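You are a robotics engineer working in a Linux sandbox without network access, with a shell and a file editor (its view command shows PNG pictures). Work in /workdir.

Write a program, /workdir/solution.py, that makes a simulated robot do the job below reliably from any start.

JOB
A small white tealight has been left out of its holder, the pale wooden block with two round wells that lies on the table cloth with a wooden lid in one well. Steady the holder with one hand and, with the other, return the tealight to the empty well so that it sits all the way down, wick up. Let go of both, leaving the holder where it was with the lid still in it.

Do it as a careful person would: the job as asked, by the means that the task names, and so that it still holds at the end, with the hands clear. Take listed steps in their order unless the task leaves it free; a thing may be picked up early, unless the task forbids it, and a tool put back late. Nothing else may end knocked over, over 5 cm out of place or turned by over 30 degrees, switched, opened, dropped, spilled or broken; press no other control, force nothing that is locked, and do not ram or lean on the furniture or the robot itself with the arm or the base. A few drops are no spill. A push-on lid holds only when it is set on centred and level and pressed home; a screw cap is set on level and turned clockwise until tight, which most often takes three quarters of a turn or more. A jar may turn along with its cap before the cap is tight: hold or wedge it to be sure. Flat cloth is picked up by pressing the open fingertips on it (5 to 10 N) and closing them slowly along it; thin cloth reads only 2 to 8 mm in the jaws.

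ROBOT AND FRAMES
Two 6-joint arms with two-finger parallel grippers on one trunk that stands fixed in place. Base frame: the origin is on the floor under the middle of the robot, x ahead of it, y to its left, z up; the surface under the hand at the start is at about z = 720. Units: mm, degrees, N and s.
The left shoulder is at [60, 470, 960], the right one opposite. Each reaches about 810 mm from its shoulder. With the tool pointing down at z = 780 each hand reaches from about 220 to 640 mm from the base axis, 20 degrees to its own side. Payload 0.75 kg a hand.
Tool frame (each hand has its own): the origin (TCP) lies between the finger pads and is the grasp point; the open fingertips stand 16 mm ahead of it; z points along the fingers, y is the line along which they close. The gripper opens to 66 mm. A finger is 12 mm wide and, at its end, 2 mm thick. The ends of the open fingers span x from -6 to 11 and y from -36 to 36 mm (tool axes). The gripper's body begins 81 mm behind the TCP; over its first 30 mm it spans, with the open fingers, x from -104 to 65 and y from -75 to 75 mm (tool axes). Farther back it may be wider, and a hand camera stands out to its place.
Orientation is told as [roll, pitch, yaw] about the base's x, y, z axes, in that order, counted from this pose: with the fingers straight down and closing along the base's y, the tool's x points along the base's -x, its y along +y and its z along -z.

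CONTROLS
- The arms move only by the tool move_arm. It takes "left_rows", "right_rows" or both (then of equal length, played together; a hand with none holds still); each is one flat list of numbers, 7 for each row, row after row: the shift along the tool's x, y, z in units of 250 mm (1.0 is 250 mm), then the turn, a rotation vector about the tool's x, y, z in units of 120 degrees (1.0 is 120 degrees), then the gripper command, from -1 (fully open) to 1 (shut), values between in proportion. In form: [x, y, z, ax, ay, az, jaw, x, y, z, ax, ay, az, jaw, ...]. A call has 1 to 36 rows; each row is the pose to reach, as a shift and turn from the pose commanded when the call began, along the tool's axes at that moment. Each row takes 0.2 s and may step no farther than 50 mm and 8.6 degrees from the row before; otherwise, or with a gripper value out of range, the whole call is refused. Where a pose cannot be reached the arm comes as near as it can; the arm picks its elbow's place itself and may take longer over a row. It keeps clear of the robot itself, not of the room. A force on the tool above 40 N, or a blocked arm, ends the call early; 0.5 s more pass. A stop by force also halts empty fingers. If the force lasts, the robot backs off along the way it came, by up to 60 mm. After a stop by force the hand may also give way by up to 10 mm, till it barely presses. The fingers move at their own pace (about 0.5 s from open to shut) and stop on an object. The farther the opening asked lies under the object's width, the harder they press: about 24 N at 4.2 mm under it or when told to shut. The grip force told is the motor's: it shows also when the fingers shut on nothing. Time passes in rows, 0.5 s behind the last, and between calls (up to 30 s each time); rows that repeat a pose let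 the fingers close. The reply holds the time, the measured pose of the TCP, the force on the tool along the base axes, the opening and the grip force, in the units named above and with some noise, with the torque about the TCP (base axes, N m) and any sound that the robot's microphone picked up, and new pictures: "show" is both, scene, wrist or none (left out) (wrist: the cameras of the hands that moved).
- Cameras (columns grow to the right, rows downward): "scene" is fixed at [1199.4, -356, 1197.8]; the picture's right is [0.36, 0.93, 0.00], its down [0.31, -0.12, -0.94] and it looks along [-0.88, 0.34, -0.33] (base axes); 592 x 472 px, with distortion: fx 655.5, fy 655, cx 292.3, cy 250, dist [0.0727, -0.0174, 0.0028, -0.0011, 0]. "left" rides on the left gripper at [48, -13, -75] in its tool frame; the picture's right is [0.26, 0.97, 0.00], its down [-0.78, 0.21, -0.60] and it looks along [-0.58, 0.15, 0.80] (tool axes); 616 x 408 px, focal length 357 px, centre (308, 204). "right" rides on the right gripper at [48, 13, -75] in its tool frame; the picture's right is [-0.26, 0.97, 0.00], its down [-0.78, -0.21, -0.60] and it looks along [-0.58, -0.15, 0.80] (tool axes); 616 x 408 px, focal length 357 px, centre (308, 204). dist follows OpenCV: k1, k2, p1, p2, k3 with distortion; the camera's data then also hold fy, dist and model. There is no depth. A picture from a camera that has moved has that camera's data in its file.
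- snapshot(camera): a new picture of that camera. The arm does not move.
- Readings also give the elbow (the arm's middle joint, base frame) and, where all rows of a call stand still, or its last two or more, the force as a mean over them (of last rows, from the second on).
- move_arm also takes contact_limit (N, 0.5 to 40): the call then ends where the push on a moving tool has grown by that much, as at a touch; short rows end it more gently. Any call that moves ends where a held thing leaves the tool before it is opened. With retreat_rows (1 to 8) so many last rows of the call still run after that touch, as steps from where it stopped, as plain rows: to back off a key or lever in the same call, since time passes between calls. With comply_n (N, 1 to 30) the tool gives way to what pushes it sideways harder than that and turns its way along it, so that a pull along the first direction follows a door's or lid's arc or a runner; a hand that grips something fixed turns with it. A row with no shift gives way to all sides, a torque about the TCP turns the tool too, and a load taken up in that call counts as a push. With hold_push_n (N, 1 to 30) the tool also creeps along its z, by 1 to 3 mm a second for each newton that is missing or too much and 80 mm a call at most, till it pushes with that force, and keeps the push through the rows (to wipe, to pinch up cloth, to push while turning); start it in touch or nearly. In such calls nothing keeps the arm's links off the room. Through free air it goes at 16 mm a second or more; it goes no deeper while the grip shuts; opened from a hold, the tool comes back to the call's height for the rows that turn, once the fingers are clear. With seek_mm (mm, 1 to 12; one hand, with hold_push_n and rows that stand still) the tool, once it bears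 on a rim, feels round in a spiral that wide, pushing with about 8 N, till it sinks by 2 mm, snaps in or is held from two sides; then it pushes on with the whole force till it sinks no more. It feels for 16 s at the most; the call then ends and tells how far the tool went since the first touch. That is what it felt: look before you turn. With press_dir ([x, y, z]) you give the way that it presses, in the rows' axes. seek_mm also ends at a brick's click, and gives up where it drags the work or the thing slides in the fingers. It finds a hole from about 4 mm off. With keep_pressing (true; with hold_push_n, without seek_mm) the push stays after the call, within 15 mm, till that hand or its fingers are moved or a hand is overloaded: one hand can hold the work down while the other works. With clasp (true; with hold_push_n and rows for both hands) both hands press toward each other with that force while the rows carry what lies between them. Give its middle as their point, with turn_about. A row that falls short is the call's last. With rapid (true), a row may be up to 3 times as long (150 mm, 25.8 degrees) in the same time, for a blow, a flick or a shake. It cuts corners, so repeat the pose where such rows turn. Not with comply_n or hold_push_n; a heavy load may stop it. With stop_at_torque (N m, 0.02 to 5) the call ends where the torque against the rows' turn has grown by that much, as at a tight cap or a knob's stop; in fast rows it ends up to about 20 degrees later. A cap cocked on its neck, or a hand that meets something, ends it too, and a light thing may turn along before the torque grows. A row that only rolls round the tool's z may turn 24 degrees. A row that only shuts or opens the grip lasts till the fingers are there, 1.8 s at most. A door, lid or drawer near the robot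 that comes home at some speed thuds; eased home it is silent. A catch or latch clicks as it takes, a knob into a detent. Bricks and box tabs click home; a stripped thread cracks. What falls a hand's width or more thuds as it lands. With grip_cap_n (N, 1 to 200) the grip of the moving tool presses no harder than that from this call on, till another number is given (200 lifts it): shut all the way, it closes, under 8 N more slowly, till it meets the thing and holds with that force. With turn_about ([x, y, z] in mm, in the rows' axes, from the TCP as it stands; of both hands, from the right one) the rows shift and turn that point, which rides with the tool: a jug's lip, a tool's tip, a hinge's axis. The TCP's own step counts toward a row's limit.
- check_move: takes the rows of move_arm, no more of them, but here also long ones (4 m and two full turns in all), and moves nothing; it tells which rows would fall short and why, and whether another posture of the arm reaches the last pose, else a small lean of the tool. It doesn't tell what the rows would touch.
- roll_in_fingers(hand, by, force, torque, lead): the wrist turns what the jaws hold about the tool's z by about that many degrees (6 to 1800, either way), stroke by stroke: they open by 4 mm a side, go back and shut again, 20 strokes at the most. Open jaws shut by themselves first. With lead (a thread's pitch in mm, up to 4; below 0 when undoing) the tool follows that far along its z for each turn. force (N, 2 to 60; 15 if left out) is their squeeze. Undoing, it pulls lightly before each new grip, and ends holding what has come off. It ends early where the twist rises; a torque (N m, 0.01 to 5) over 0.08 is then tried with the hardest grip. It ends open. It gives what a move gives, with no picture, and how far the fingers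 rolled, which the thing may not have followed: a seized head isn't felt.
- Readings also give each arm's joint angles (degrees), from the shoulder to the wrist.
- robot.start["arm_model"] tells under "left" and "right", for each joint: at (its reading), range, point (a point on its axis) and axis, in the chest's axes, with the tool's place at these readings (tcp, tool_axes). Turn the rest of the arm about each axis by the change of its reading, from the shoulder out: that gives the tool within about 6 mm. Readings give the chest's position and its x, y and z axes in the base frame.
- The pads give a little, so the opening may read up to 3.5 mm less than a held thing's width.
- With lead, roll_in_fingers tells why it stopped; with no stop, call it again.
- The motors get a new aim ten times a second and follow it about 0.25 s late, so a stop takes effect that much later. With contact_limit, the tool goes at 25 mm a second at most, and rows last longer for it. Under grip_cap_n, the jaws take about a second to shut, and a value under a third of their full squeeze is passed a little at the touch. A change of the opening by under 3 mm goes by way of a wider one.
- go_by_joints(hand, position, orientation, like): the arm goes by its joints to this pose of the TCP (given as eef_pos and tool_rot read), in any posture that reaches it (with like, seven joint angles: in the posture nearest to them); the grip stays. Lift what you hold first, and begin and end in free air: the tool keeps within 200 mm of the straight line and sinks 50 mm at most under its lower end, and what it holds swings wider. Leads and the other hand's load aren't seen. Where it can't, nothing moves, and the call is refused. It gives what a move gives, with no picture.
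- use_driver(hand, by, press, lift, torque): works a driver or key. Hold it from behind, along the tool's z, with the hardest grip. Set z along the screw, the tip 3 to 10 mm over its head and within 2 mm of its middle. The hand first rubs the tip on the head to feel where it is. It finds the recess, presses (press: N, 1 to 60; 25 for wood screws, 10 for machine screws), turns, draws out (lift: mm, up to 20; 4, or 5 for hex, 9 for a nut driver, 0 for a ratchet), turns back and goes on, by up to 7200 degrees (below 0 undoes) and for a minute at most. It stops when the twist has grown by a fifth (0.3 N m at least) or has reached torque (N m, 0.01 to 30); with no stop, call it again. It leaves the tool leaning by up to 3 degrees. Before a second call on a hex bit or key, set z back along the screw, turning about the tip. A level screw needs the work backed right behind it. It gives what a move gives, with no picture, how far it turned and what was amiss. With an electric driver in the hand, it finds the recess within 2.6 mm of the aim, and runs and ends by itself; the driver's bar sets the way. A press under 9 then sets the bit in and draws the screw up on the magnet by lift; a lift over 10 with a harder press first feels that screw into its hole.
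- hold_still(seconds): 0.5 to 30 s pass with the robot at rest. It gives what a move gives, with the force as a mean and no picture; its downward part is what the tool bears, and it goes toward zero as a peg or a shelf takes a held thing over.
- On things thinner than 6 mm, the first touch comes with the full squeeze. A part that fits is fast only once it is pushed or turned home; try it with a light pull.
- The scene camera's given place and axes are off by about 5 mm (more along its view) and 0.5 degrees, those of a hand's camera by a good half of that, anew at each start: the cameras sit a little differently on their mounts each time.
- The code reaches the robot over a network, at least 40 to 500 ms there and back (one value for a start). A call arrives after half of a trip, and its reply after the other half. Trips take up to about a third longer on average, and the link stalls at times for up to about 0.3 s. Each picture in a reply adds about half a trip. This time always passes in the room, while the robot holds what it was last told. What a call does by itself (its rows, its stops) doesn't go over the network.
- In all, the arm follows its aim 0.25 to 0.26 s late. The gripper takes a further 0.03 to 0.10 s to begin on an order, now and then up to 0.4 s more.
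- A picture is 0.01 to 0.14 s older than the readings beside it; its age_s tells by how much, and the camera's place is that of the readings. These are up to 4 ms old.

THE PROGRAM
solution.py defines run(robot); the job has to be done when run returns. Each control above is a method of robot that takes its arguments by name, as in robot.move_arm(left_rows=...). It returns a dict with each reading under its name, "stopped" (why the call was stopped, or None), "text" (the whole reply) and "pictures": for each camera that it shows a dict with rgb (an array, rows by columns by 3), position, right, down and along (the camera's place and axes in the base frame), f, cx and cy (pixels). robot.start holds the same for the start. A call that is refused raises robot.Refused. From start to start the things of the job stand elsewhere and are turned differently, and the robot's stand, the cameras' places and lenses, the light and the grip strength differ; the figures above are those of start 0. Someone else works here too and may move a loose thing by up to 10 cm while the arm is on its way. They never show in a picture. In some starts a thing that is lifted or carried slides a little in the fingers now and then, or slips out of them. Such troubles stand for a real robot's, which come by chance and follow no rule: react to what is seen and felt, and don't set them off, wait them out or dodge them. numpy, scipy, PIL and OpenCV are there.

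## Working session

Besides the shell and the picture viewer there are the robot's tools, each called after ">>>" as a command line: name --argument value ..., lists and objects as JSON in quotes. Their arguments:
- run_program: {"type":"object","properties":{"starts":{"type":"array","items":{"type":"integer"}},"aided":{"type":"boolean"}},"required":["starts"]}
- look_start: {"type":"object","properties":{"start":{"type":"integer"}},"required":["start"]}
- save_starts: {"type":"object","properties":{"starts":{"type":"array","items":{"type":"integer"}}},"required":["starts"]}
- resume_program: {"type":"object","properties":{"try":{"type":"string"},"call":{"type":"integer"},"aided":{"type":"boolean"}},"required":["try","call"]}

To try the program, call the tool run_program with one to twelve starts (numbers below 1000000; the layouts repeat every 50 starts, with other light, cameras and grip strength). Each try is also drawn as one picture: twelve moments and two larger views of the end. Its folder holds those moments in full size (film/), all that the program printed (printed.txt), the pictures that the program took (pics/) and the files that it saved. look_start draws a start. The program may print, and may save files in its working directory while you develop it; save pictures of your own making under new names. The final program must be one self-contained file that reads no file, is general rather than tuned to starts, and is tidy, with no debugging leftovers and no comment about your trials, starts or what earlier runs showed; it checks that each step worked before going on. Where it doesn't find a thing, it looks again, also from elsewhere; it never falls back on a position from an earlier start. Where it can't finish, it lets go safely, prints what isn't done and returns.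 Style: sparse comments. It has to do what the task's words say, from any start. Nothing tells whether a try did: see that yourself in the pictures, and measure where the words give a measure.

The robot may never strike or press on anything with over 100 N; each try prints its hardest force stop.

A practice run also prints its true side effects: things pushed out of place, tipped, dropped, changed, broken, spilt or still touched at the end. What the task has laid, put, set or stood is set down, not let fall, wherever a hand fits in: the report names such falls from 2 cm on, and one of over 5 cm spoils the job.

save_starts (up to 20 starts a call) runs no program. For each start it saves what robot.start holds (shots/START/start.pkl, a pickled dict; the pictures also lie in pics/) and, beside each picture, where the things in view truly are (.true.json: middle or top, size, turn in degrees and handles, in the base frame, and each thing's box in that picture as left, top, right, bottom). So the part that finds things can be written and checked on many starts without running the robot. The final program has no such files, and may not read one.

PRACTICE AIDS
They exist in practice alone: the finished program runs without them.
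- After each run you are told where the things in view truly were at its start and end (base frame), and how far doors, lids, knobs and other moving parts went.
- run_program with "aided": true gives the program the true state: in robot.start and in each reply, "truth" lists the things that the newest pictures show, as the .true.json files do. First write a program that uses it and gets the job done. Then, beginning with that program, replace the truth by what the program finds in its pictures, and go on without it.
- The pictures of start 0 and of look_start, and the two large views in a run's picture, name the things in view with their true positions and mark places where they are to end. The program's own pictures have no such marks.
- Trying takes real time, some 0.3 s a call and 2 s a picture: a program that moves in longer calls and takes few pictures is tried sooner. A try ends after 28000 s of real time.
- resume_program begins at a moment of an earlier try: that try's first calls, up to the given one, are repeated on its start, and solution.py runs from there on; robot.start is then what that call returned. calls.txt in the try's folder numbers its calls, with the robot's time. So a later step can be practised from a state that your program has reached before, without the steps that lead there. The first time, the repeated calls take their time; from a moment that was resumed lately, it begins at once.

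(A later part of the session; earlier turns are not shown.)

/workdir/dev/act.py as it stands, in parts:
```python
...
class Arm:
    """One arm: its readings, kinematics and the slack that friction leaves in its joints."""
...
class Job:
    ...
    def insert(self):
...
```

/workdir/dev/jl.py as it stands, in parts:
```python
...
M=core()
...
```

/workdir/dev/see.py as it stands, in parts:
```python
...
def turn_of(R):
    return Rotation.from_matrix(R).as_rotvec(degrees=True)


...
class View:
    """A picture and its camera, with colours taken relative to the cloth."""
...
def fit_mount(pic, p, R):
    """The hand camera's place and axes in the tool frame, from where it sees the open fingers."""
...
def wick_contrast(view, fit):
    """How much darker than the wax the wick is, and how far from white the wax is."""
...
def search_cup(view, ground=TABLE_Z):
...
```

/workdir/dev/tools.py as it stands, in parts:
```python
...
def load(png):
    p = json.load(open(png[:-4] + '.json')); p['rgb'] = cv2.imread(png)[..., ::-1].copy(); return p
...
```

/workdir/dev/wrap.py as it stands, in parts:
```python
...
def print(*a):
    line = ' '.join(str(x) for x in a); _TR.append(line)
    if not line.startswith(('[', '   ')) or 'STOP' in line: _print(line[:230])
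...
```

>>> run_program --starts '[1024,1025,1026,1027,1028,1029,1030,1031,1032,1033,1034,1035]' --aided false

```text
start 1024: the program ran to its end; ended at 126 s after 51 calls; force stops 0; side effects: none; picture: runs/040_start1024/film.png
truly, at the start (base frame, mm): wooden holder block middle [370.0, -50.0, 736.0], turned -90.0 degrees; tealight middle [329.0, 109.0, 728.0], turned -149.0 degrees; block top [370.0, -29.0, 735.0], turned -90.0 degrees; round wooden lid middle [370.0, -72.0, 740.0], turned -90.0 degrees; felt waxing block middle [550.0, 180.0, 735.0], turned -98.0 degrees; beeswax block middle [600.0, -230.0, 732.0], turned -78.0 degrees; sanding block middle [620.0, -100.0, 735.0], turned -15.0 degrees; foil wrapping sheet middle [360.0, -450.0, 721.0], its own corners [[288.0, -355.0, 721.0], [274.0, -534.0, 720.0], [434.0, -545.0, 720.0], [445.0, -367.0, 721.0]], 100% lying open
truly, at the end (base frame, mm): wooden holder block middle [369.0, -51.0, 736.0], turned -90.0 degrees; tealight middle [369.0, -29.0, 743.0], turned -157.0 degrees; block top [369.0, -29.0, 735.0], turned -90.0 degrees; round wooden lid middle [369.0, -72.0, 740.0], turned -90.0 degrees; felt waxing block middle [550.0, 180.0, 735.0], turned -98.0 degrees; beeswax block middle [600.0, -230.0, 732.0], turned -78.0 degrees; sanding block middle [620.0, -100.0, 735.0], turned -15.0 degrees; foil wrapping sheet middle [360.0, -450.0, 721.0], its own corners [[288.0, -355.0, 721.0], [274.0, -534.0, 720.0], [434.0, -545.0, 720.0], [445.0, -367.0, 721.0]], 100% lying open
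The tealight sits in its well.

start 1025: the program ran to its end; ended at 89 s after 36 calls; force stops 0; side effects: none; picture: runs/040_start1025/film.png
truly, at the start (base frame, mm): wooden holder block middle [420.0, -50.0, 736.0], turned -90.0 degrees; tealight middle [513.0, 140.0, 728.0], turned -46.0 degrees; block top [420.0, -29.0, 735.0], turned -90.0 degrees; round wooden lid middle [420.0, -72.0, 740.0], turned -90.0 degrees; felt waxing block middle [600.0, 180.0, 735.0], turned -98.0 degrees; sanding block middle [670.0, -100.0, 735.0], turned -15.0 degrees; beeswax block middle [650.0, -230.0, 732.0], turned -78.0 degrees
truly, at the end (base frame, mm): wooden holder block middle [421.0, -50.0, 736.0], turned -90.0 degrees; tealight middle [421.0, -29.0, 743.0], turned -65.0 degrees; block top [421.0, -29.0, 735.0], turned -90.0 degrees; round wooden lid middle [420.0, -72.0, 740.0], turned -90.0 degrees; felt waxing block middle [600.0, 180.0, 735.0], turned -98.0 degrees; sanding block middle [670.0, -100.0, 735.0], turned -15.0 degrees; beeswax block middle [650.0, -230.0, 732.0], turned -78.0 degrees
truly, parts that move: inspection lamp switch slides from 0 (shut) to 2 (open) mm: -0 at the start, -0 to -0 on the way, -0 at the end
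The tealight sits in its well.

start 1026: the program ran to its end; ended at 88 s after 36 calls; force stops 0; side effects: none; picture: runs/040_start1026/film.png
truly, at the start (base frame, mm): wooden holder block middle [420.0, 0.0, 736.0], turned -90.0 degrees; tealight middle [372.0, 215.0, 728.0], turned -175.0 degrees; block top [420.0, 21.0, 735.0], turned -90.0 degrees; felt waxing block middle [600.0, 230.0, 735.0], turned -98.0 degrees; round wooden lid middle [420.0, -22.0, 740.0], turned -90.0 degrees; foil wrapping sheet middle [410.0, -400.0, 721.0], its own corners [[338.0, -305.0, 721.0], [324.0, -484.0, 720.0], [484.0, -495.0, 720.0], [495.0, -317.0, 721.0]], 100% lying open; sanding block middle [670.0, -50.0, 735.0], turned -15.0 degrees; beeswax block middle [650.0, -180.0, 732.0], turned -78.0 degrees
truly, at the end (base frame, mm): wooden holder block middle [419.0, 0.0, 736.0], turned -90.0 degrees; tealight middle [419.0, 22.0, 743.0], turned 171.0 degrees; block top [420.0, 22.0, 735.0], turned -90.0 degrees; felt waxing block middle [600.0, 230.0, 735.0], turned -98.0 degrees; round wooden lid middle [420.0, -21.0, 740.0], turned -90.0 degrees; foil wrapping sheet middle [410.0, -400.0, 721.0], its own corners [[338.0, -305.0, 721.0], [324.0, -484.0, 720.0], [484.0, -495.0, 720.0], [495.0, -317.0, 721.0]], 100% lying open; beeswax block middle [650.0, -180.0, 732.0], turned -78.0 degrees; sanding block middle [670.0, -50.0, 735.0], turned -15.0 degrees
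The tealight sits in its well.

start 1027: the program ran to its end; ended at 106 s after 44 calls; force stops 0; side effects: none; picture: runs/040_start1027/film.png
truly, at the start (base frame, mm): wooden holder block middle [470.0, -100.0, 736.0], turned -90.0 degrees; tealight middle [376.0, 83.0, 728.0], turned -64.0 degrees; block top [470.0, -79.0, 735.0], turned -90.0 degrees; round wooden lid middle [470.0, -122.0, 740.0], turned -90.0 degrees; felt waxing block middle [650.0, 130.0, 735.0], turned -98.0 degrees
truly, at the end (base frame, mm): wooden holder block middle [470.0, -100.0, 736.0], turned -90.0 degrees; tealight middle [469.0, -78.0, 743.0], turned -59.0 degrees; block top [470.0, -78.0, 735.0], turned -90.0 degrees; round wooden lid middle [471.0, -121.0, 740.0], turned -89.0 degrees
Looking again: the tealight is no longer where it was
The tealight sits in its well.

start 1028: the program ran to its end; ended at 186 s after 76 calls; force stops 0; side effects: none; picture: runs/040_start1028/film.png
truly, at the start (base frame, mm): wooden holder block middle [470.0, -100.0, 736.0], turned -90.0 degrees; tealight middle [408.0, -67.0, 728.0], turned -106.0 degrees; block top [470.0, -79.0, 735.0], turned -90.0 degrees; foil wrapping sheet middle [460.0, -500.0, 721.0], its own corners [[388.0, -405.0, 721.0], [374.0, -584.0, 720.0], [534.0, -595.0, 720.0], [545.0, -417.0, 721.0]], 100% lying open; round wooden lid middle [470.0, -122.0, 740.0], turned -90.0 degrees; beeswax block middle [700.0, -280.0, 732.0], turned -78.0 degrees; sanding block middle [720.0, -150.0, 735.0], turned -15.0 degrees; felt waxing block middle [650.0, 130.0, 735.0], turned -98.0 degrees; small carton middle [841.0, -477.0, 775.0], turned -87.0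 degrees
truly, at the end (base frame, mm): wooden holder block middle [471.0, -99.0, 736.0], turned -89.0 degrees; tealight middle [408.0, -67.0, 728.0], turned -106.0 degrees; block top [471.0, -78.0, 735.0], turned -89.0 degrees; foil wrapping sheet middle [460.0, -500.0, 721.0], its own corners [[388.0, -405.0, 721.0], [374.0, -584.0, 720.0], [534.0, -595.0, 720.0], [545.0, -417.0, 721.0]], 100% lying open; round wooden lid middle [472.0, -121.0, 740.0], turned -89.0 degrees; beeswax block middle [700.0, -280.0, 732.0], turned -78.0 degrees; sanding block middle [720.0, -150.0, 735.0], turned -15.0 degrees; small carton middle [841.0, -477.0, 775.0], turned -87.0 degrees
Looking again: the tealight is not where it was seen
Looking again: the tealight is not where it was seen
Looking again: the tealight is not where it was seen
Looking again: the tealight is not where it was seen
Looking again: the tealight is not where it was seen
Looking again: the tealight is not where it was seen
Looking again: the tealight is not where it was seen
Looking again: the tealight is not where it was seen
Looking again: the tealight is not where it was seen
Looking again: the tealight is not where it was seen
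Looking again: the tealight is not where it was seen
Looking again: the tealight is not where it was seen
Looking again: the tealight is not where it was seen
Looking again: the tealight is not where it was seen
Looking again: the tealight is not where it was seen
Looking again: the tealight is not where it was seen
Not done: the tealight is not seen seated (the tealight is not where it was seen).

start 1029: the program ran to its end; ended at 89 s after 39 calls; force stops 0; side effects: none; picture: runs/040_start1029/film.png
truly, at the start (base frame, mm): wooden holder block middle [370.0, -50.0, 736.0], turned -90.0 degrees; tealight middle [293.0, -12.0, 728.0], turned -8.0 degrees; block top [370.0, -29.0, 735.0], turned -90.0 degrees; round wooden lid middle [370.0, -72.0, 740.0], turned -90.0 degrees; beeswax block middle [600.0, -230.0, 732.0], turned -78.0 degrees; foil wrapping sheet middle [360.0, -450.0, 721.0], its own corners [[288.0, -355.0, 721.0], [274.0, -534.0, 720.0], [434.0, -545.0, 720.0], [445.0, -367.0, 721.0]], 100% lying open; felt waxing block middle [550.0, 180.0, 735.0], turned -98.0 degrees; sanding block middle [620.0, -100.0, 735.0], turned -15.0 degrees
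truly, at the end (base frame, mm): wooden holder block middle [372.0, -50.0, 736.0], turned -89.0 degrees; tealight middle [371.0, -28.0, 743.0], turned 4.0 degrees; block top [371.0, -28.0, 735.0], turned -89.0 degrees; round wooden lid middle [372.0, -71.0, 740.0], turned -89.0 degrees; beeswax block middle [600.0, -230.0, 732.0], turned -78.0 degrees; foil wrapping sheet middle [360.0, -450.0, 721.0], its own corners [[288.0, -355.0, 721.0], [274.0, -534.0, 720.0], [434.0, -545.0, 720.0], [445.0, -367.0, 721.0]], 100% lying open; sanding block middle [620.0, -100.0, 735.0], turned -15.0 degrees
The tealight sits in its well.

start 1030: the program ran to its end; ended at 105 s after 44 calls; force stops 0; side effects: none; picture: runs/040_start1030/film.png
truly, at the start (base frame, mm): wooden holder block middle [470.0, -50.0, 736.0], turned -90.0 degrees; tealight middle [410.0, 151.0, 728.0], turned 89.0 degrees; block top [470.0, -29.0, 735.0], turned -90.0 degrees; round wooden lid middle [470.0, -72.0, 740.0], turned -90.0 degrees; foil wrapping sheet middle [460.0, -450.0, 721.0], its own corners [[388.0, -355.0, 721.0], [374.0, -534.0, 720.0], [534.0, -545.0, 720.0], [545.0, -367.0, 721.0]], 100% lying open; beeswax block middle [700.0, -230.0, 732.0], turned -78.0 degrees; sanding block middle [720.0, -100.0, 735.0], turned -15.0 degrees; felt waxing block middle [650.0, 180.0, 735.0], turned -98.0 degrees
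truly, at the end (base frame, mm): wooden holder block middle [471.0, -50.0, 736.0], turned -90.0 degrees; tealight middle [471.0, -28.0, 743.0], turned 77.0 degrees; block top [471.0, -29.0, 735.0], turned -90.0 degrees; round wooden lid middle [471.0, -71.0, 740.0], turned -90.0 degrees; foil wrapping sheet middle [460.0, -450.0, 721.0], its own corners [[388.0, -355.0, 721.0], [374.0, -534.0, 720.0], [534.0, -545.0, 720.0], [545.0, -367.0, 721.0]], 100% lying open; beeswax block middle [700.0, -230.0, 732.0], turned -78.0 degrees; sanding block middle [720.0, -100.0, 735.0], turned -15.0 degrees
The tealight sits in its well.

start 1031: the program ran to its end; ended at 142 s after 58 calls; force stops 0; side effects: none; picture: runs/040_start1031/film.png
truly, at the start (base frame, mm): wooden holder block middle [470.0, 0.0, 736.0], turned -90.0 degrees; tealight middle [592.0, 150.0, 728.0], turned -80.0 degrees; block top [470.0, 21.0, 735.0], turned -90.0 degrees; felt waxing block middle [650.0, 230.0, 735.0], turned -98.0 degrees; round wooden lid middle [470.0, -22.0, 740.0], turned -90.0 degrees; foil wrapping sheet middle [460.0, -400.0, 721.0], its own corners [[388.0, -305.0, 721.0], [374.0, -484.0, 720.0], [534.0, -495.0, 720.0], [545.0, -317.0, 721.0]], 100% lying open
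truly, at the end (base frame, mm): wooden holder block middle [469.0, 1.0, 736.0], turned -91.0 degrees; tealight middle [469.0, 23.0, 743.0], turned -91.0 degrees; block top [469.0, 22.0, 735.0], turned -91.0 degrees; felt waxing block middle [650.0, 230.0, 735.0], turned -98.0 degrees; round wooden lid middle [468.0, -21.0, 740.0], turned -91.0 degrees; foil wrapping sheet middle [460.0, -400.0, 721.0], its own corners [[388.0, -305.0, 721.0], [374.0, -484.0, 720.0], [534.0, -495.0, 720.0], [545.0, -317.0, 721.0]], 100% lying open
truly, parts that move: inspection lamp switch slides from 0 (shut) to 2 (open) mm: -0 at the start, -0 to -0 on the way, -0 at the end
Looking again: the holder is not where it was seen
Looking again: the holder is not where it was seen
The tealight sits in its well.

start 1032: the program ran to its end; ended at 376 s after 143 calls; force stops 0; side effects: none; picture: runs/040_start1032/film.png
truly, at the start (base frame, mm): wooden holder block middle [470.0, 0.0, 736.0], turned -90.0 degrees; tealight middle [560.0, 68.0, 728.0], turned 177.0 degrees; block top [470.0, 21.0, 735.0], turned -90.0 degrees; round wooden lid middle [470.0, -22.0, 740.0], turned -90.0 degrees; foil wrapping sheet middle [460.0, -400.0, 721.0], its own corners [[388.0, -305.0, 721.0], [374.0, -484.0, 720.0], [534.0, -495.0, 720.0], [545.0, -317.0, 721.0]], 100% lying open; felt waxing block middle [650.0, 230.0, 735.0], turned -98.0 degrees; beeswax block middle [700.0, -180.0, 732.0], turned -78.0 degrees; sanding block middle [720.0, -50.0, 735.0], turned -15.0 degrees
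truly, at the end (base frame, mm): wooden holder block middle [470.0, 0.0, 736.0], turned -90.0 degrees; tealight middle [598.0, -21.0, 728.0], turned 175.0 degrees; block top [470.0, 21.0, 735.0], turned -90.0 degrees; round wooden lid middle [470.0, -21.0, 740.0], turned -91.0 degrees; foil wrapping sheet middle [460.0, -400.0, 721.0], its own corners [[388.0, -305.0, 721.0], [374.0, -484.0, 720.0], [534.0, -495.0, 720.0], [545.0, -317.0, 721.0]], 100% lying open; felt waxing block middle [650.0, 230.0, 735.0], turned -98.0 degrees; beeswax block middle [700.0, -180.0, 732.0], turned -78.0 degrees; sanding block middle [720.0, -50.0, 735.0], turned -15.0 degrees
Looking again: the tealight is no longer where it was
Looking again: the tealight is not where it was seen
Looking again: the tealight is no longer where it was
Looking again: the tealight is no longer where it was
Looking again: the tealight is no longer where it was
Looking again: the tealight is no longer where it was
Looking again: something hinders the hand on its way to the tealight
Looking again: the tealight is no longer where it was
Looking again: the tealight is no longer where it was
Looking again: the tealight is no longer where it was
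Looking again: the tealight is no longer where it was
Looking again: the tealight is no longer where it was
Looking again: the tealight is no longer where it was
Looking again: the tealight is no longer where it was
Looking again: something hinders the hand on its way to the tealight
Looking again: the tealight is no longer where it was
Not done: the tealight is not seen seated (the tealight is no longer where it was).

start 1033: the program ran to its end; ended at 97 s after 38 calls; force stops 0; side effects: none; picture: runs/040_start1033/film.png
truly, at the start (base frame, mm): wooden holder block middle [420.0, 0.0, 736.0], turned -90.0 degrees; tealight middle [407.0, 174.0, 728.0], turned -146.0 degrees; block top [420.0, 21.0, 735.0], turned -90.0 degrees; round wooden lid middle [420.0, -22.0, 740.0], turned -90.0 degrees; felt waxing block middle [600.0, 230.0, 735.0], turned -98.0 degrees; beeswax block middle [650.0, -180.0, 732.0], turned -78.0 degrees; foil wrapping sheet middle [410.0, -400.0, 721.0], its own corners [[338.0, -305.0, 721.0], [324.0, -484.0, 720.0], [484.0, -495.0, 720.0], [495.0, -317.0, 721.0]], 100% lying open; sanding block middle [670.0, -50.0, 735.0], turned -15.0 degrees
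truly, at the end (base frame, mm): wooden holder block middle [421.0, 0.0, 736.0], turned -89.0 degrees; tealight middle [421.0, 21.0, 743.0], turned -158.0 degrees; block top [421.0, 21.0, 735.0], turned -89.0 degrees; round wooden lid middle [421.0, -22.0, 740.0], turned -89.0 degrees; felt waxing block middle [600.0, 230.0, 735.0], turned -98.0 degrees; foil wrapping sheet middle [410.0, -400.0, 721.0], its own corners [[338.0, -305.0, 721.0], [324.0, -484.0, 720.0], [484.0, -495.0, 720.0], [495.0, -317.0, 721.0]], 100% lying open; beeswax block middle [650.0, -180.0, 732.0], turned -78.0 degrees; sanding block middle [670.0, -50.0, 735.0], turned -15.0 degrees
The tealight sits in its well.

start 1034: the program ran to its end; ended at 84 s after 37 calls; force stops 0; side effects: none; picture: runs/040_start1034/film.png
truly, at the start (base frame, mm): wooden holder block middle [420.0, -50.0, 736.0], turned -90.0 degrees; tealight middle [500.0, 119.0, 728.0], turned -118.0 degrees; block top [420.0, -29.0, 735.0], turned -90.0 degrees; round wooden lid middle [420.0, -72.0, 740.0], turned -90.0 degrees; felt waxing block middle [600.0, 180.0, 735.0], turned -98.0 degrees; beeswax block middle [650.0, -230.0, 732.0], turned -78.0 degrees; foil wrapping sheet middle [410.0, -450.0, 721.0], its own corners [[338.0, -355.0, 721.0], [324.0, -534.0, 720.0], [484.0, -545.0, 720.0], [495.0, -367.0, 721.0]], 100% lying open; sanding block middle [670.0, -100.0, 735.0], turned -15.0 degrees
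truly, at the end (base frame, mm): wooden holder block middle [419.0, -50.0, 736.0], turned -91.0 degrees; tealight middle [419.0, -29.0, 743.0], turned -133.0 degrees; block top [419.0, -29.0, 735.0], turned -91.0 degrees; round wooden lid middle [419.0, -72.0, 740.0], turned -91.0 degrees; felt waxing block middle [600.0, 180.0, 735.0], turned -98.0 degrees; beeswax block middle [650.0, -230.0, 732.0], turned -78.0 degrees; foil wrapping sheet middle [410.0, -450.0, 721.0], its own corners [[338.0, -355.0, 721.0], [324.0, -534.0, 720.0], [484.0, -545.0, 720.0], [495.0, -367.0, 721.0]], 100% lying open; sanding block middle [670.0, -100.0, 735.0], turned -15.0 degrees
The tealight sits in its well.

start 1035: the program ran to its end; ended at 151 s after 61 calls; force stops 0; side effects: none; picture: runs/040_start1035/film.png
truly, at the start (base frame, mm): wooden holder block middle [470.0, -50.0, 736.0], turned -90.0 degrees; tealight middle [532.0, -21.0, 728.0], turned 25.0 degrees; block top [470.0, -29.0, 735.0], turned -90.0 degrees; round wooden lid middle [470.0, -72.0, 740.0], turned -90.0 degrees; foil wrapping sheet middle [460.0, -450.0, 721.0], its own corners [[388.0, -355.0, 721.0], [374.0, -534.0, 720.0], [534.0, -545.0, 720.0], [545.0, -367.0, 721.0]], 100% lying open; beeswax block middle [700.0, -230.0, 732.0], turned -78.0 degrees; sanding block middle [720.0, -100.0, 735.0], turned -15.0 degrees; felt waxing block middle [650.0, 180.0, 735.0], turned -98.0 degrees
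truly, at the end (base frame, mm): wooden holder block middle [468.0, -49.0, 736.0], turned -91.0 degrees; tealight middle [468.0, -28.0, 743.0], turned 67.0 degrees; block top [468.0, -28.0, 735.0], turned -91.0 degrees; round wooden lid middle [467.0, -71.0, 740.0], turned -91.0 degrees; foil wrapping sheet middle [460.0, -450.0, 721.0], its own corners [[388.0, -355.0, 721.0], [374.0, -534.0, 720.0], [534.0, -545.0, 720.0], [545.0, -367.0, 721.0]], 100% lying open; beeswax block middle [700.0, -230.0, 732.0], turned -78.0 degrees; sanding block middle [720.0, -100.0, 735.0], turned -15.0 degrees; felt waxing block middle [650.0, 180.0, 735.0], turned -98.0 degrees
The tealight sits in its well.
```

View /workdir/runs/040_start1028/film.png

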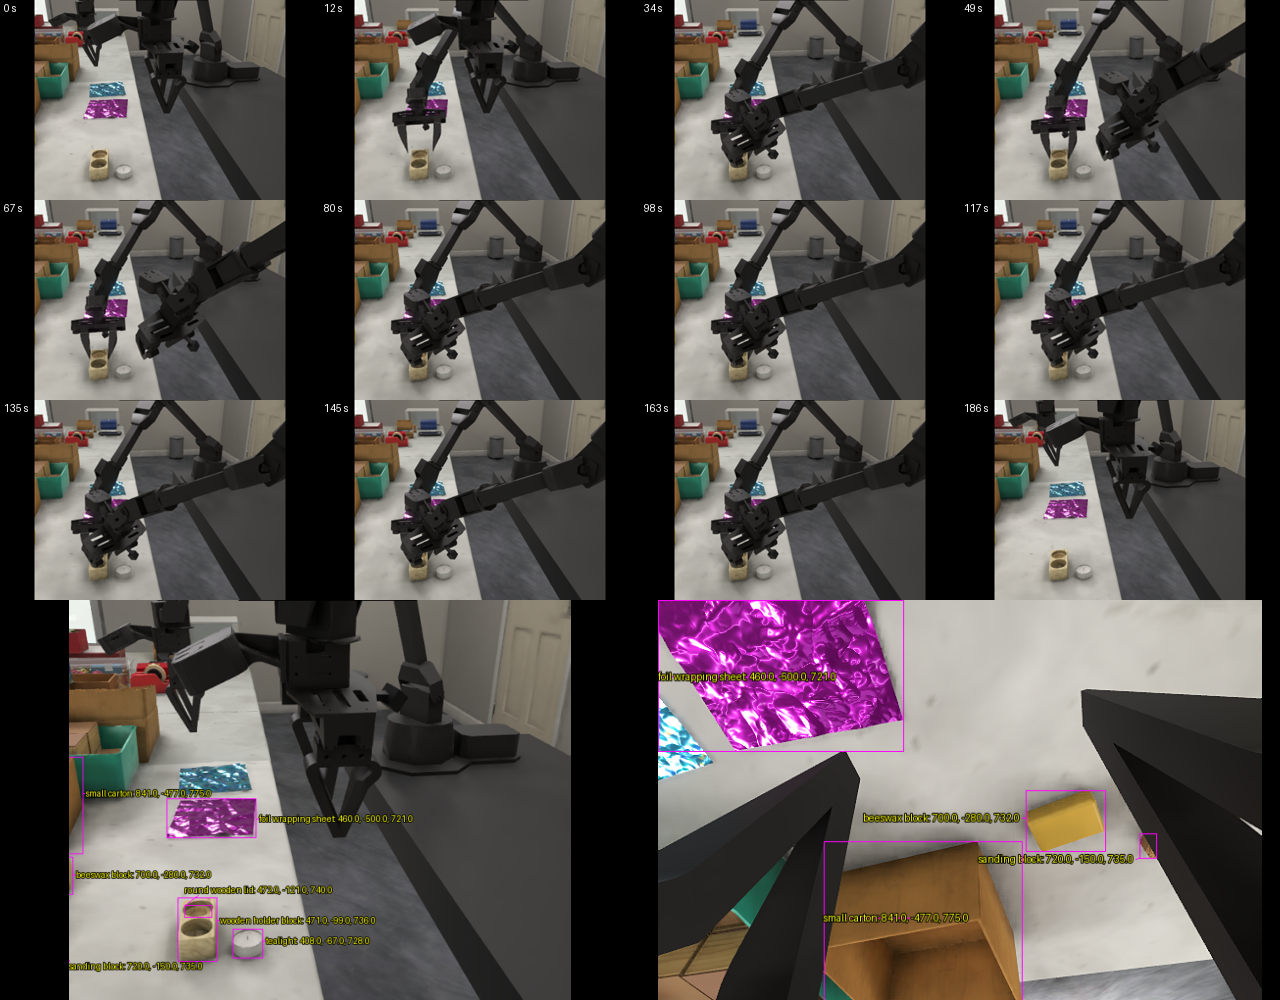

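```bash
cd /workdir && cat dev/mp.py; ls runs/040_start1028 runs/040_start1028/pics | head -60; cut -c1-220 runs/040_start1028/calls.txt | head -30; cat dev/jl.py; cat dev/wrap.py
```

```text
import sys; sys.path.insert(0,'dev')
from tools import *
ims=[]
for a in sys.argv[2:]:
    im=cv2.imread(glob.glob(f'{sys.argv[1]}/pics/{int(a):03d}_*.png')[0]); cv2.putText(im,a,(4,16),0,.6,(255,0,255),2)
    ims.append(cv2.copyMakeBorder(im,0,max(0,420-im.shape[0]),0,max(0,640-im.shape[1]),0)[:420,:640])
mont(ims,2)
runs/040_start1028:
calls.txt
film
film.png
pics
printed.txt
solution.py

runs/040_start1028/pics:
000_left.json
000_left.png
000_right.json
000_right.png
000_scene.json
000_scene.png
001_scene.json
001_scene.png
002_right.json
002_right.png
004_right.json
004_right.png
005_right.json
005_right.png
007_right.json
007_right.png
009_left.json
009_left.png
011_left.json
011_left.png
012_left.json
012_left.png
014_left.json
014_left.png
015_left.json
015_left.png
017_left.json
017_left.png
018_scene.json
018_scene.png
019_left.json
019_left.png
020_left.json
020_left.png
022_left.json
022_left.png
023_scene.json
023_scene.png
024_left.json
024_left.png
025_left.json
025_left.png
027_left.json
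027_left.png
028_scene.json
028_scene.png
029_left.json
029_left.png
030_left.json
030_left.png
032_left.json
1 0.2 s snapshot
2 6.3 s move_arm
3 9.2 s move_arm
4 11.5 s move_arm
5 13.7 s move_arm
6 15.0 s move_arm
7 19.0 s move_arm
8 21.8 s move_arm
9 24.8 s move_arm
10 27.6 s move_arm
11 30.3 s move_arm
12 33.6 s move_arm
13 33.9 s snapshot
14 36.8 s move_arm
15 39.5 s move_arm
16 42.8 s move_arm
17 43.1 s snapshot
18 46.0 s move_arm
19 48.7 s move_arm
20 52.0 s move_arm
21 52.3 s snapshot
22 55.2 s move_arm
23 57.9 s move_arm
24 61.4 s move_arm
25 61.6 s snapshot
26 64.5 s move_arm
27 67.2 s move_arm
28 70.6 s move_arm
29 70.8 s snapshot
30 73.7 s move_arm
import sys; sys.path.insert(0,'dev'); sys.path.insert(0,'.')
from tools import *
import importlib.util
def core():
    src=open('dev/see.py').read()+open('dev/act.py').read(); import types; m=types.ModuleType('core'); exec(src,m.__dict__); return m
M=core()
def joint_log(run,name):
    st,log=pickle.load(open(run+'/log.pkl','rb')); A=M.Arm(name,st); p,R=A.p.copy(),A.R.copy(); out=[]; q0=A.q.copy()
    for n,(fn,kw,r) in enumerate(log,1):
        if name+'_eef_pos' not in r: continue
        moved=name+'_rows' in kw
        if moved:
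            row=np.array(kw[name+'_rows'][-7:]); p,R=p+R@row[:3]*250,R@M.turn(row[3:6]*120)
        A.read(r); d=np.r_[p-A.p,M.turn_of(R@A.R.T)]
        e=np.linalg.solve(A.jacobian(A.q),d); e=np.linalg.solve(A.jacobian(A.q+e/2),d)
        tau=A.jacobian(A.q).T@np.r_[np.array(r[name+'_contact_force'])*1e-3,np.radians(r[name+'_ft_torque'])]*57.3
        out.append(dict(n=n,moved=moved,q=A.q.copy(),dq=A.q-q0,e=e,d=d,tau=tau,F=np.array(r[name+'_contact_force']),stopped=r['stopped'],p=A.p.copy())); q0=A.q.copy()
    return out
if __name__=='__main__':
    np.set_printoptions(precision=2,suppress=True,linewidth=220,formatter={'float':lambda x:f'{x:6.2f}'})
    for o in joint_log(sys.argv[1],sys.argv[2]):
        if o['moved'] and int(sys.argv[3])<=o['n']<=int(sys.argv[4]): print(f"{o['n']:3d}",'dq',o['dq'],'e',o['e'],'tau',o['tau'])


# ---- dev wrapper
import pickle as _pk, traceback as _tb, time as _time
np.set_printoptions(precision=1, suppress=True, linewidth=200)
_LOG = []; _TR = []; _print = print
def print(*a):
    line = ' '.join(str(x) for x in a); _TR.append(line)
    if not line.startswith(('[', '   ')) or 'STOP' in line: _print(line[:230])
class _Rec:
    def __init__(s, robot):
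        s.r = robot; s.start = robot.start; s.Refused = robot.Refused; s.n = 0
    def __getattr__(s, name):
        def call(**kw):
            r = getattr(s.r, name)(**kw); s.n += 1
            slim = dict(r); slim['pictures'] = {k: {a: b for a, b in p.items() if a != 'rgb'} for k, p in r['pictures'].items()}
            _LOG.append((name, kw, slim))
            if r.get('stopped'): print('   STOP', s.n, r['stopped'])
            t = r.get('truth')
            if t:
                o = [(x['name'][:3], x['centre'], x['tilt']) for x in t if x['name'] in ('tealight', 'wooden holder block')]
                if o != getattr(s, 'o', None): print('      truth', s.n, o)
                s.o = o
            return r
        return call
def _spy(cls, name, fmt):
    f = getattr(cls, name)
    def g(self, *a, **k):
        r = f(self, *a, **k); print(f'[{self.robot.n}] {name}', fmt(self, r, *a, **k)); return r
    setattr(cls, name, g)
def _f(x): return None if x is None else f'{x.t} ax {x.R[:2, 2] * 57.3} {x.support:.2f}/{x.seen:.2f}'
_spy(Job, 'go', lambda s, r, arm, p, R, *a, **k: f'{arm.name} {p} miss {arm.p - p} {turn_of(arm.R @ R.T)} q5 {arm.q[4]:.0f}')
_spy(Job, 'set_jaws', lambda s, r, arm, w, **k: f'{arm.name} {w} -> {arm.width}')
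_spy(Job, 'see_in_hand', lambda s, r: f'{_f(s.in_hand)} sup {r[1].support:.2f} w {s.carrier.width}')
_spy(Job, 'bring_over_well', lambda s, r, *a, **k: f'{a} FOOT {r[0]} tilt {r[1]:.1f} H {_f(s.holder_by[s.picker])}')
_spy(Job, 'inspect_holder', lambda s, r: _f(r[1]))
_spy(Job, 'search_holder', lambda s, r, v: _f(r))
_spy(Job, 'sight_cup', lambda s, r, *a: _f(r))
_spy(Job, 'close_in', lambda s, r, *a: _f(r))
_spy(Job, 'find', lambda s, r, *a: f'{a[1]} {_f(r)}')
_spy(Job, 'enter_well', lambda s, r: r)
_spy(Job, 'plan_grip', lambda s, r, *a: (round(float(r.cost), 1), r.arm.name, bool(r.direct), r[3:]))
_spy(Job, 'level_cup', lambda s, r, c: _f(c))
_spy(Job, 'find_work_place', lambda s, r: f'{r.t} {s.carry_plan(r)[0]:.0f}')
_spy(Job, 'move_holder', lambda s, r, *g: f'{_f(s.holder)} own {_f(s.own_place)}')
_seated = is_seated
def is_seated(view, holder, *a):
    up = holder.R[:, 2]; seat = well_of(holder) - (WELL_DEPTH - CUP_H) * up
    fit = fit_model(view, sunk_cup_edges, holder.R, seat, stiffness((1, 1, 6), 2, 20), reaches=(10, 7, 5, 3, 2, 2))
    r = _seated(view, holder, *a); print('   seated', r, (fit.t - seat) @ holder.R, f'{fit.support:.2f}', np.array(wick_contrast(view, fit)) * 100); return r
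_follow = follow_holder
def follow_holder(view, guess):
    r = _follow(view, guess); print('   follow', None if r is None else f'{r.t - guess.t} {turn_of(r.R @ guess.R.T)} {r.support:.2f}/{r.seen:.2f}'); return r
_run = run
def run(robot):
    rec = _Rec(robot)
    try: _run(rec)
    except Exception: _tb.print_exc(); print(_tb.format_exc())
    finally:
        st = dict(robot.start); st['pictures'] = {k: {a: b for a, b in p.items() if a != 'rgb'} for k, p in st['pictures'].items()}
        _pk.dump((st, _LOG), open('log.pkl', 'wb')); open('trace.txt', 'w').write('\n'.join(_TR) + '\n')
```

```bash
cd /workdir && ls runs/040_start1028/pics/*.png | head -40 | xargs -n1 basename | tr '\n' ' '; python3 dev/mp.py runs/040_start1028 1 11 12 14 15 18
```

```text
000_left.png 000_right.png 000_scene.png 001_scene.png 002_right.png 004_right.png 005_right.png 007_right.png 009_left.png 011_left.png 012_left.png 014_left.png 015_left.png 017_left.png 018_scene.png 019_left.png 020_left.png 022_left.png 023_scene.png 024_left.png 025_left.png 027_left.png 028_scene.png 029_left.png 030_left.png 032_left.png 033_scene.png 034_left.png 035_left.png 037_left.png 038_scene.png 039_left.png 040_left.png 042_left.png 043_scene.png 044_left.png 045_left.png 047_left.png 048_scene.png 049_left.png 
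```

View /tmp/a.png

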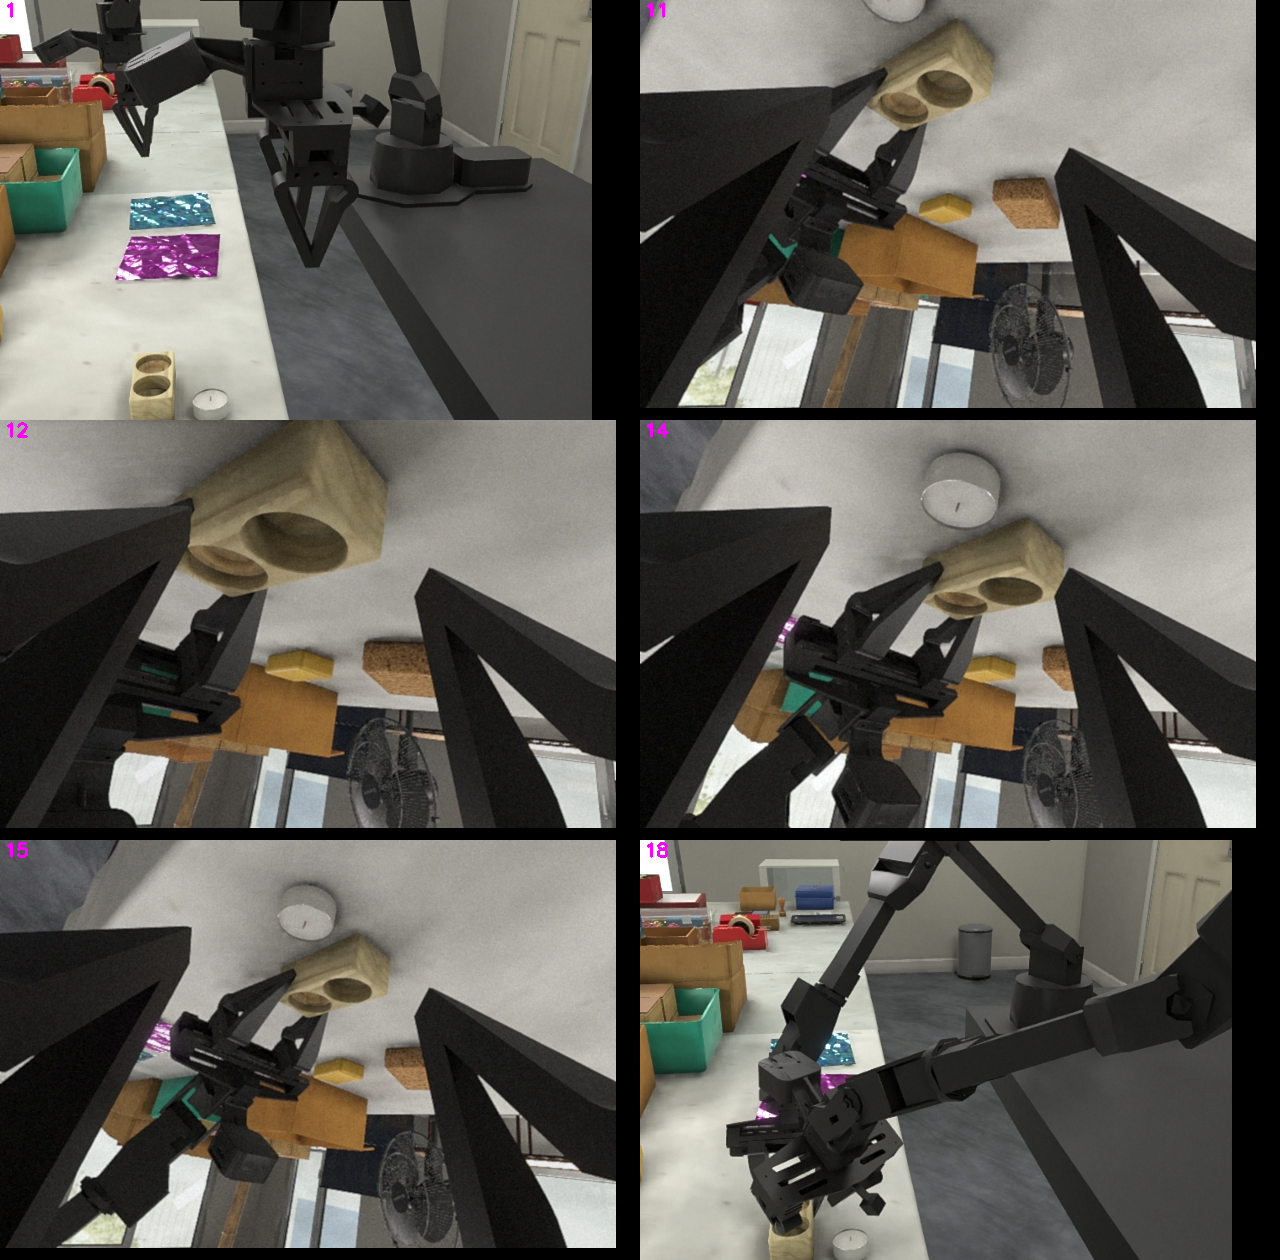

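```bash
cd /workdir && cat dev/tools.py; cat runs/040_start1028/pics/014_left.json; ls dev; ls runs | wc -l; ls shots | wc -l
```

```text
import json, pickle, glob, os, re, sys
import numpy as np, cv2
from scipy.spatial.transform import Rotation as Ro
np.set_printoptions(precision=2, suppress=True, linewidth=190)
R0 = np.diag([-1, 1, -1.])
NOM = {'left': (np.array([48, -12.8, -75.1]), np.array([0.256, 0.9667, 0.]), np.array([-0.5767, 0.153, 0.8025])),
       'right': (np.array([48, 12.8, -74.7]), np.array([-0.256, 0.9667, 0.]), np.array([-0.5767, -0.153, 0.8025]))}
def load(png):
    p = json.load(open(png[:-4] + '.json')); p['rgb'] = cv2.imread(png)[..., ::-1].copy(); return p
def tool_of(d, h):
    return np.array(d[h + '_eef_pos'], float), Ro.from_euler('xyz', d[h + '_tool_rot'], degrees=True).as_matrix() @ R0
def truth_of(s):
    return {x['name']: x for x in json.load(open(f'shots/{s}/pics/000_scene.true.json'))['things']}
def draw(V, pic, fits, zoom=3, size=(200, 150), centre=None, flip=False, label=''):
    view, im = V, np.ascontiguousarray(pic['rgb'][..., ::-1])
    c = view.project(fits[0].t) if centre is None else np.array(centre)
    o = np.round(c - np.array(size) / 2)
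    M = np.array([[zoom, 0, -o[0] * zoom], [0, zoom, -o[1] * zoom]], float)
    im = cv2.warpAffine(im, M, (int(size[0] * zoom), int(size[1] * zoom)), flags=cv2.INTER_CUBIC)
    for f in fits:
        E, P, uv, n, r, w, J = f.debug
        for u, ri, wi in zip(uv, r, w):
            col = (255, 0, 0) if wi < .1 else (0, 255, 0) if abs(ri) < 1 else (0, 0, 255)
            cv2.circle(im, tuple(np.round((u - o) * zoom * 8).astype(int)), 10, col, -1, cv2.LINE_AA, 3)
    if flip: im = np.ascontiguousarray(im[::-1, ::-1])
    cv2.putText(im, label, (4, 14), 0, .5, (255, 0, 255), 1)
    return im
def mont(ims, cols, out='/tmp/a.png'):
    while len(ims) % cols: ims = ims + [np.zeros_like(ims[0])]
    cv2.imwrite(out, np.vstack([np.hstack(ims[i:i + cols]) for i in range(0, len(ims), cols)]))
def plot(series, w=290, h=190, title=''):
    im = np.full((h, w, 3), 255, np.uint8)
    X = np.concatenate([s[0] for s in series]); Y = np.concatenate([s[1] for s in series])
    x0, x1, y0, y1 = X.min(), X.max() + 1e-9, Y.min(), Y.max() + 1e-9
    f = lambda x, y: (int(35 + (x - x0) / (x1 - x0) * (w - 42)), int(h - 16 - (y - y0) / (y1 - y0) * (h - 32)))
    if y0 < 0 < y1: cv2.line(im, f(x0, 0), f(x1, 0), (200, 200, 200))
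    for x, y, c, line in series:
        for i in range(len(x)):
            cv2.circle(im, f(x[i], y[i]), 2, c, -1)
            if line and i: cv2.line(im, f(x[i - 1], y[i - 1]), f(x[i], y[i]), c)
    for t, p in ((f'{y1:.2f}', (0, 20)), (f'{y0:.2f}', (0, h - 16)), (f'{x0:.1f}', (30, h - 3)), (f'{x1:.1f}', (w - 35, h - 3)), (title, (80, 11))):
        cv2.putText(im, t, p, 0, .38, (0, 0, 0))
    return im
{"position": [313.4, 50.7, 847.1], "right": [0.6943, 0.7077, -0.1308], "down": [0.3558, -0.1796, 0.9171], "along": [0.6255, -0.6833, -0.3765], "f": 356.6, "cx": 308.0, "cy": 204.0, "age_s": 0.093}V.py
a2.py
act.py
act_011.py
act_012.py
act_014.py
act_017.py
act_018.py
act_022.py
act_032.py
act_035.py
arm.py
base.py
cal.py
e1.py
e2.py
e3.py
feet.sh
fingcal.py
hand.sh
ins.py
jl.py
kin.py
mont.py
mp.py
pic.py
rev.py
see.py
see_022.py
see_032.py
see_035.py
seqs.pkl
sol_019.py
sol_022.py
sol_035.py
sol_040.py
t1.py
t10.py
t11.py
t12.py
t13.py
t14.py
t15.py
t2.py
t20.py
t21.py
t22.py
t23.py
t24.py
t25.py
t26.py
t3.py
t4.py
t5.py
t6.py
t7.py
t8.py
t9.py
t_fing.py
tools.py
vis.py
vis2.py
wrap.py
x1.py
x2.py
x3.py
x4.py
x5.py
x6.py
250
32
```

>>> save_starts --starts '[1028,1032,1031,1027]'

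```text
shots/1028: start.pkl, pics/000_scene.true.json, pics/000_right.true.json, pics/000_left.true.json
shots/1032: start.pkl, pics/000_scene.true.json, pics/000_right.true.json, pics/000_left.true.json
shots/1031: start.pkl, pics/000_scene.true.json, pics/000_right.true.json, pics/000_left.true.json
shots/1027: start.pkl, pics/000_scene.true.json, pics/000_right.true.json, pics/000_left.true.json
```

View /workdir/runs/040_start1032/film.png

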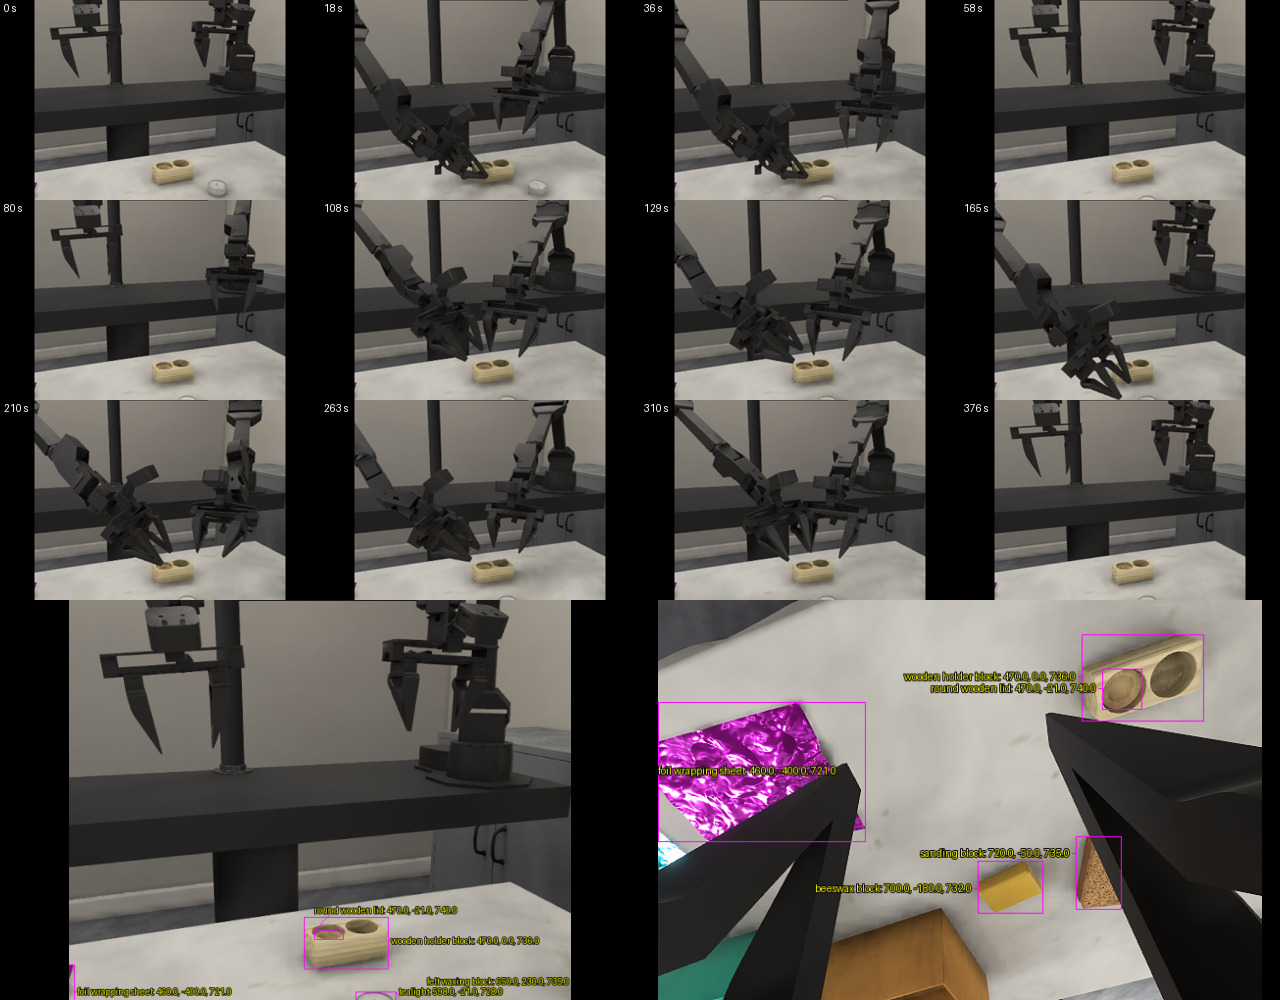

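```bash
cd /workdir && ls runs/040_start1032/pics/*.png | head -75 | xargs -n1 basename | tr '\n' ' '; cat > dev/t30.py <<'E'
import sys; sys.path.insert(0,'dev')
from jl import *
def mounts(start):
    st=pickle.load(open(f'shots/{start}/start.pkl','rb')); out={}
    for h in ('left','right'):
        A=M.Arm(h,st); s,r,sup=M.fit_mount(st['pictures'][h],A.p,A.R); out[h]=(s,r); print(h,s,M.turn_of(r),sup)
    out['scene']=None
    return out
def view(run,n,mt):
    f=glob.glob(f'{run}/pics/{n:03d}_*.png')[0]; cam=f[:-4].split('_')[-1]
    return M.View(load(f),mt[cam]),cam
if __name__=='__main__':
    run=sys.argv[1]; mt=mounts(run.split('start')[-1])
    q=M.cup_quality
    def cq(v,f):
        r=q(v,f); print('    ',f.t,f'{f.support:.2f}/{f.seen:.2f}',np.array(M.wick_contrast(v,f)),f'{r:.2f}'); return r
    M.cup_quality=cq
    for n in sys.argv[2:]:
        v,cam=view(run,int(n),mt); print(n,cam,v.C); r=M.search_cup(v); print('  ->',None if r is None else r.t)
E
python3 dev/t30.py runs/040_start1028 14 15 19 20
```

```text
000_left.png 000_right.png 000_scene.png 001_scene.png 002_right.png 004_right.png 005_right.png 006_right.png 009_left.png 011_left.png 012_left.png 014_left.png 018_left.png 019_left.png 021_left.png 022_left.png 024_scene.png 032_scene.png 033_left.png 036_right.png 039_left.png 040_left.png 042_left.png 045_right.png 046_right.png 048_right.png 052_left.png 053_left.png 056_right.png 058_right.png 062_left.png 063_left.png 066_right.png 068_right.png 069_right.png 073_left.png 074_left.png 077_right.png 078_right.png 079_right.png 083_left.png 084_left.png 086_left.png 087_left.png 088_left.png 089_left.png 090_left.png 091_left.png 093_left.png 094_left.png 095_left.png 096_left.png 099_left.png 101_left.png 102_left.png 103_left.png 107_left.png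 108_left.png 109_left.png 113_left.png 114_left.png 115_left.png 119_left.png 120_left.png 121_left.png 124_right.png 125_right.png 126_right.png 129_left.png 131_left.png 133_right.png 134_right.png 138_left.png 139_left.png 141_right.png left [-1.18  1.55  2.67] [ 0.11  0.11 -0.01] 0.9861111111111112
right [-1.54  0.34  3.74] [ 0.18 -0.17  0.27] 1.0
14 left [314.8   47.76 847.67]
     [402.56 -51.96 731.96] 0.47/1.00 [0.38 0.01] 0.47
     [ 523.01 -167.58  738.39] 0.20/0.64 [0. 1.] 0.00
     [ 340.51 -108.78  734.49] 0.13/0.79 [0.08 0.01] 0.07
     [ 571.59 -167.05  735.12] 0.23/1.00 [0.46 0.  ] 0.23
     [ 495.25 -139.52  732.66] 0.37/0.80 [0.11 0.34] 0.00
     [ 504.2  -176.27  738.38] 0.23/0.53 [0.   0.01] 0.00
  -> None
15 left [287.59  94.56 891.05]
     [386.12 -31.02 745.56] 0.23/1.00 [0.05 0.01] 0.09
     [ 453.46 -449.06  727.97] 0.40/0.48 [0.36 0.04] 0.00
     [ 314.39 -146.57  732.31] 0.12/0.85 [0.12 0.01] 0.12
     [ 295.27 -140.04  735.54] 0.09/1.00 [0.12 0.13] 0.09
     [ 544.72 -182.33  736.82] 0.13/0.66 [0.05 0.27] 0.00
     [424.54 -36.89 733.02] 0.12/1.00 [0.36 0.19] 0.00
  -> None
19 left [315.3   49.96 849.45]
     [398.49 -45.78 736.67] 0.42/1.00 [0.37 0.01] 0.42
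     [ 581.1  -171.23  731.06] 0.22/1.00 [0.42 0.  ] 0.22
     [ 520.43 -165.49  739.66] 0.26/0.58 [0. 1.] 0.00
     [ 340.37 -104.59  734.5 ] 0.15/0.78 [0.07 0.01] 0.07
     [ 508.93 -137.36  733.93] 0.18/0.75 [0.61 0.13] 0.18
     [ 339.78 -133.35  738.86] 0.19/0.53 [0.03 0.01] 0.00
  -> None
20 left [287.59  95.45 890.74]
     [386.54 -30.71 747.02] 0.48/1.00 [0.19 0.01] 0.48
     [ 454.91 -449.72  728.63] 0.55/0.53 [0.36 0.04] 0.00
     [ 313.32 -118.16  745.11] 0.10/0.84 [0.24 0.  ] 0.10
     [ 296.72 -143.15  732.4 ] 0.07/1.00 [0.15 0.1 ] 0.07
     [ 595.72 -193.96  723.08] 0.28/1.00 [0.22 0.01] 0.28
     [374.17 -25.46 734.2 ] 0.09/0.87 [0.3  0.01] 0.09
  -> None
```

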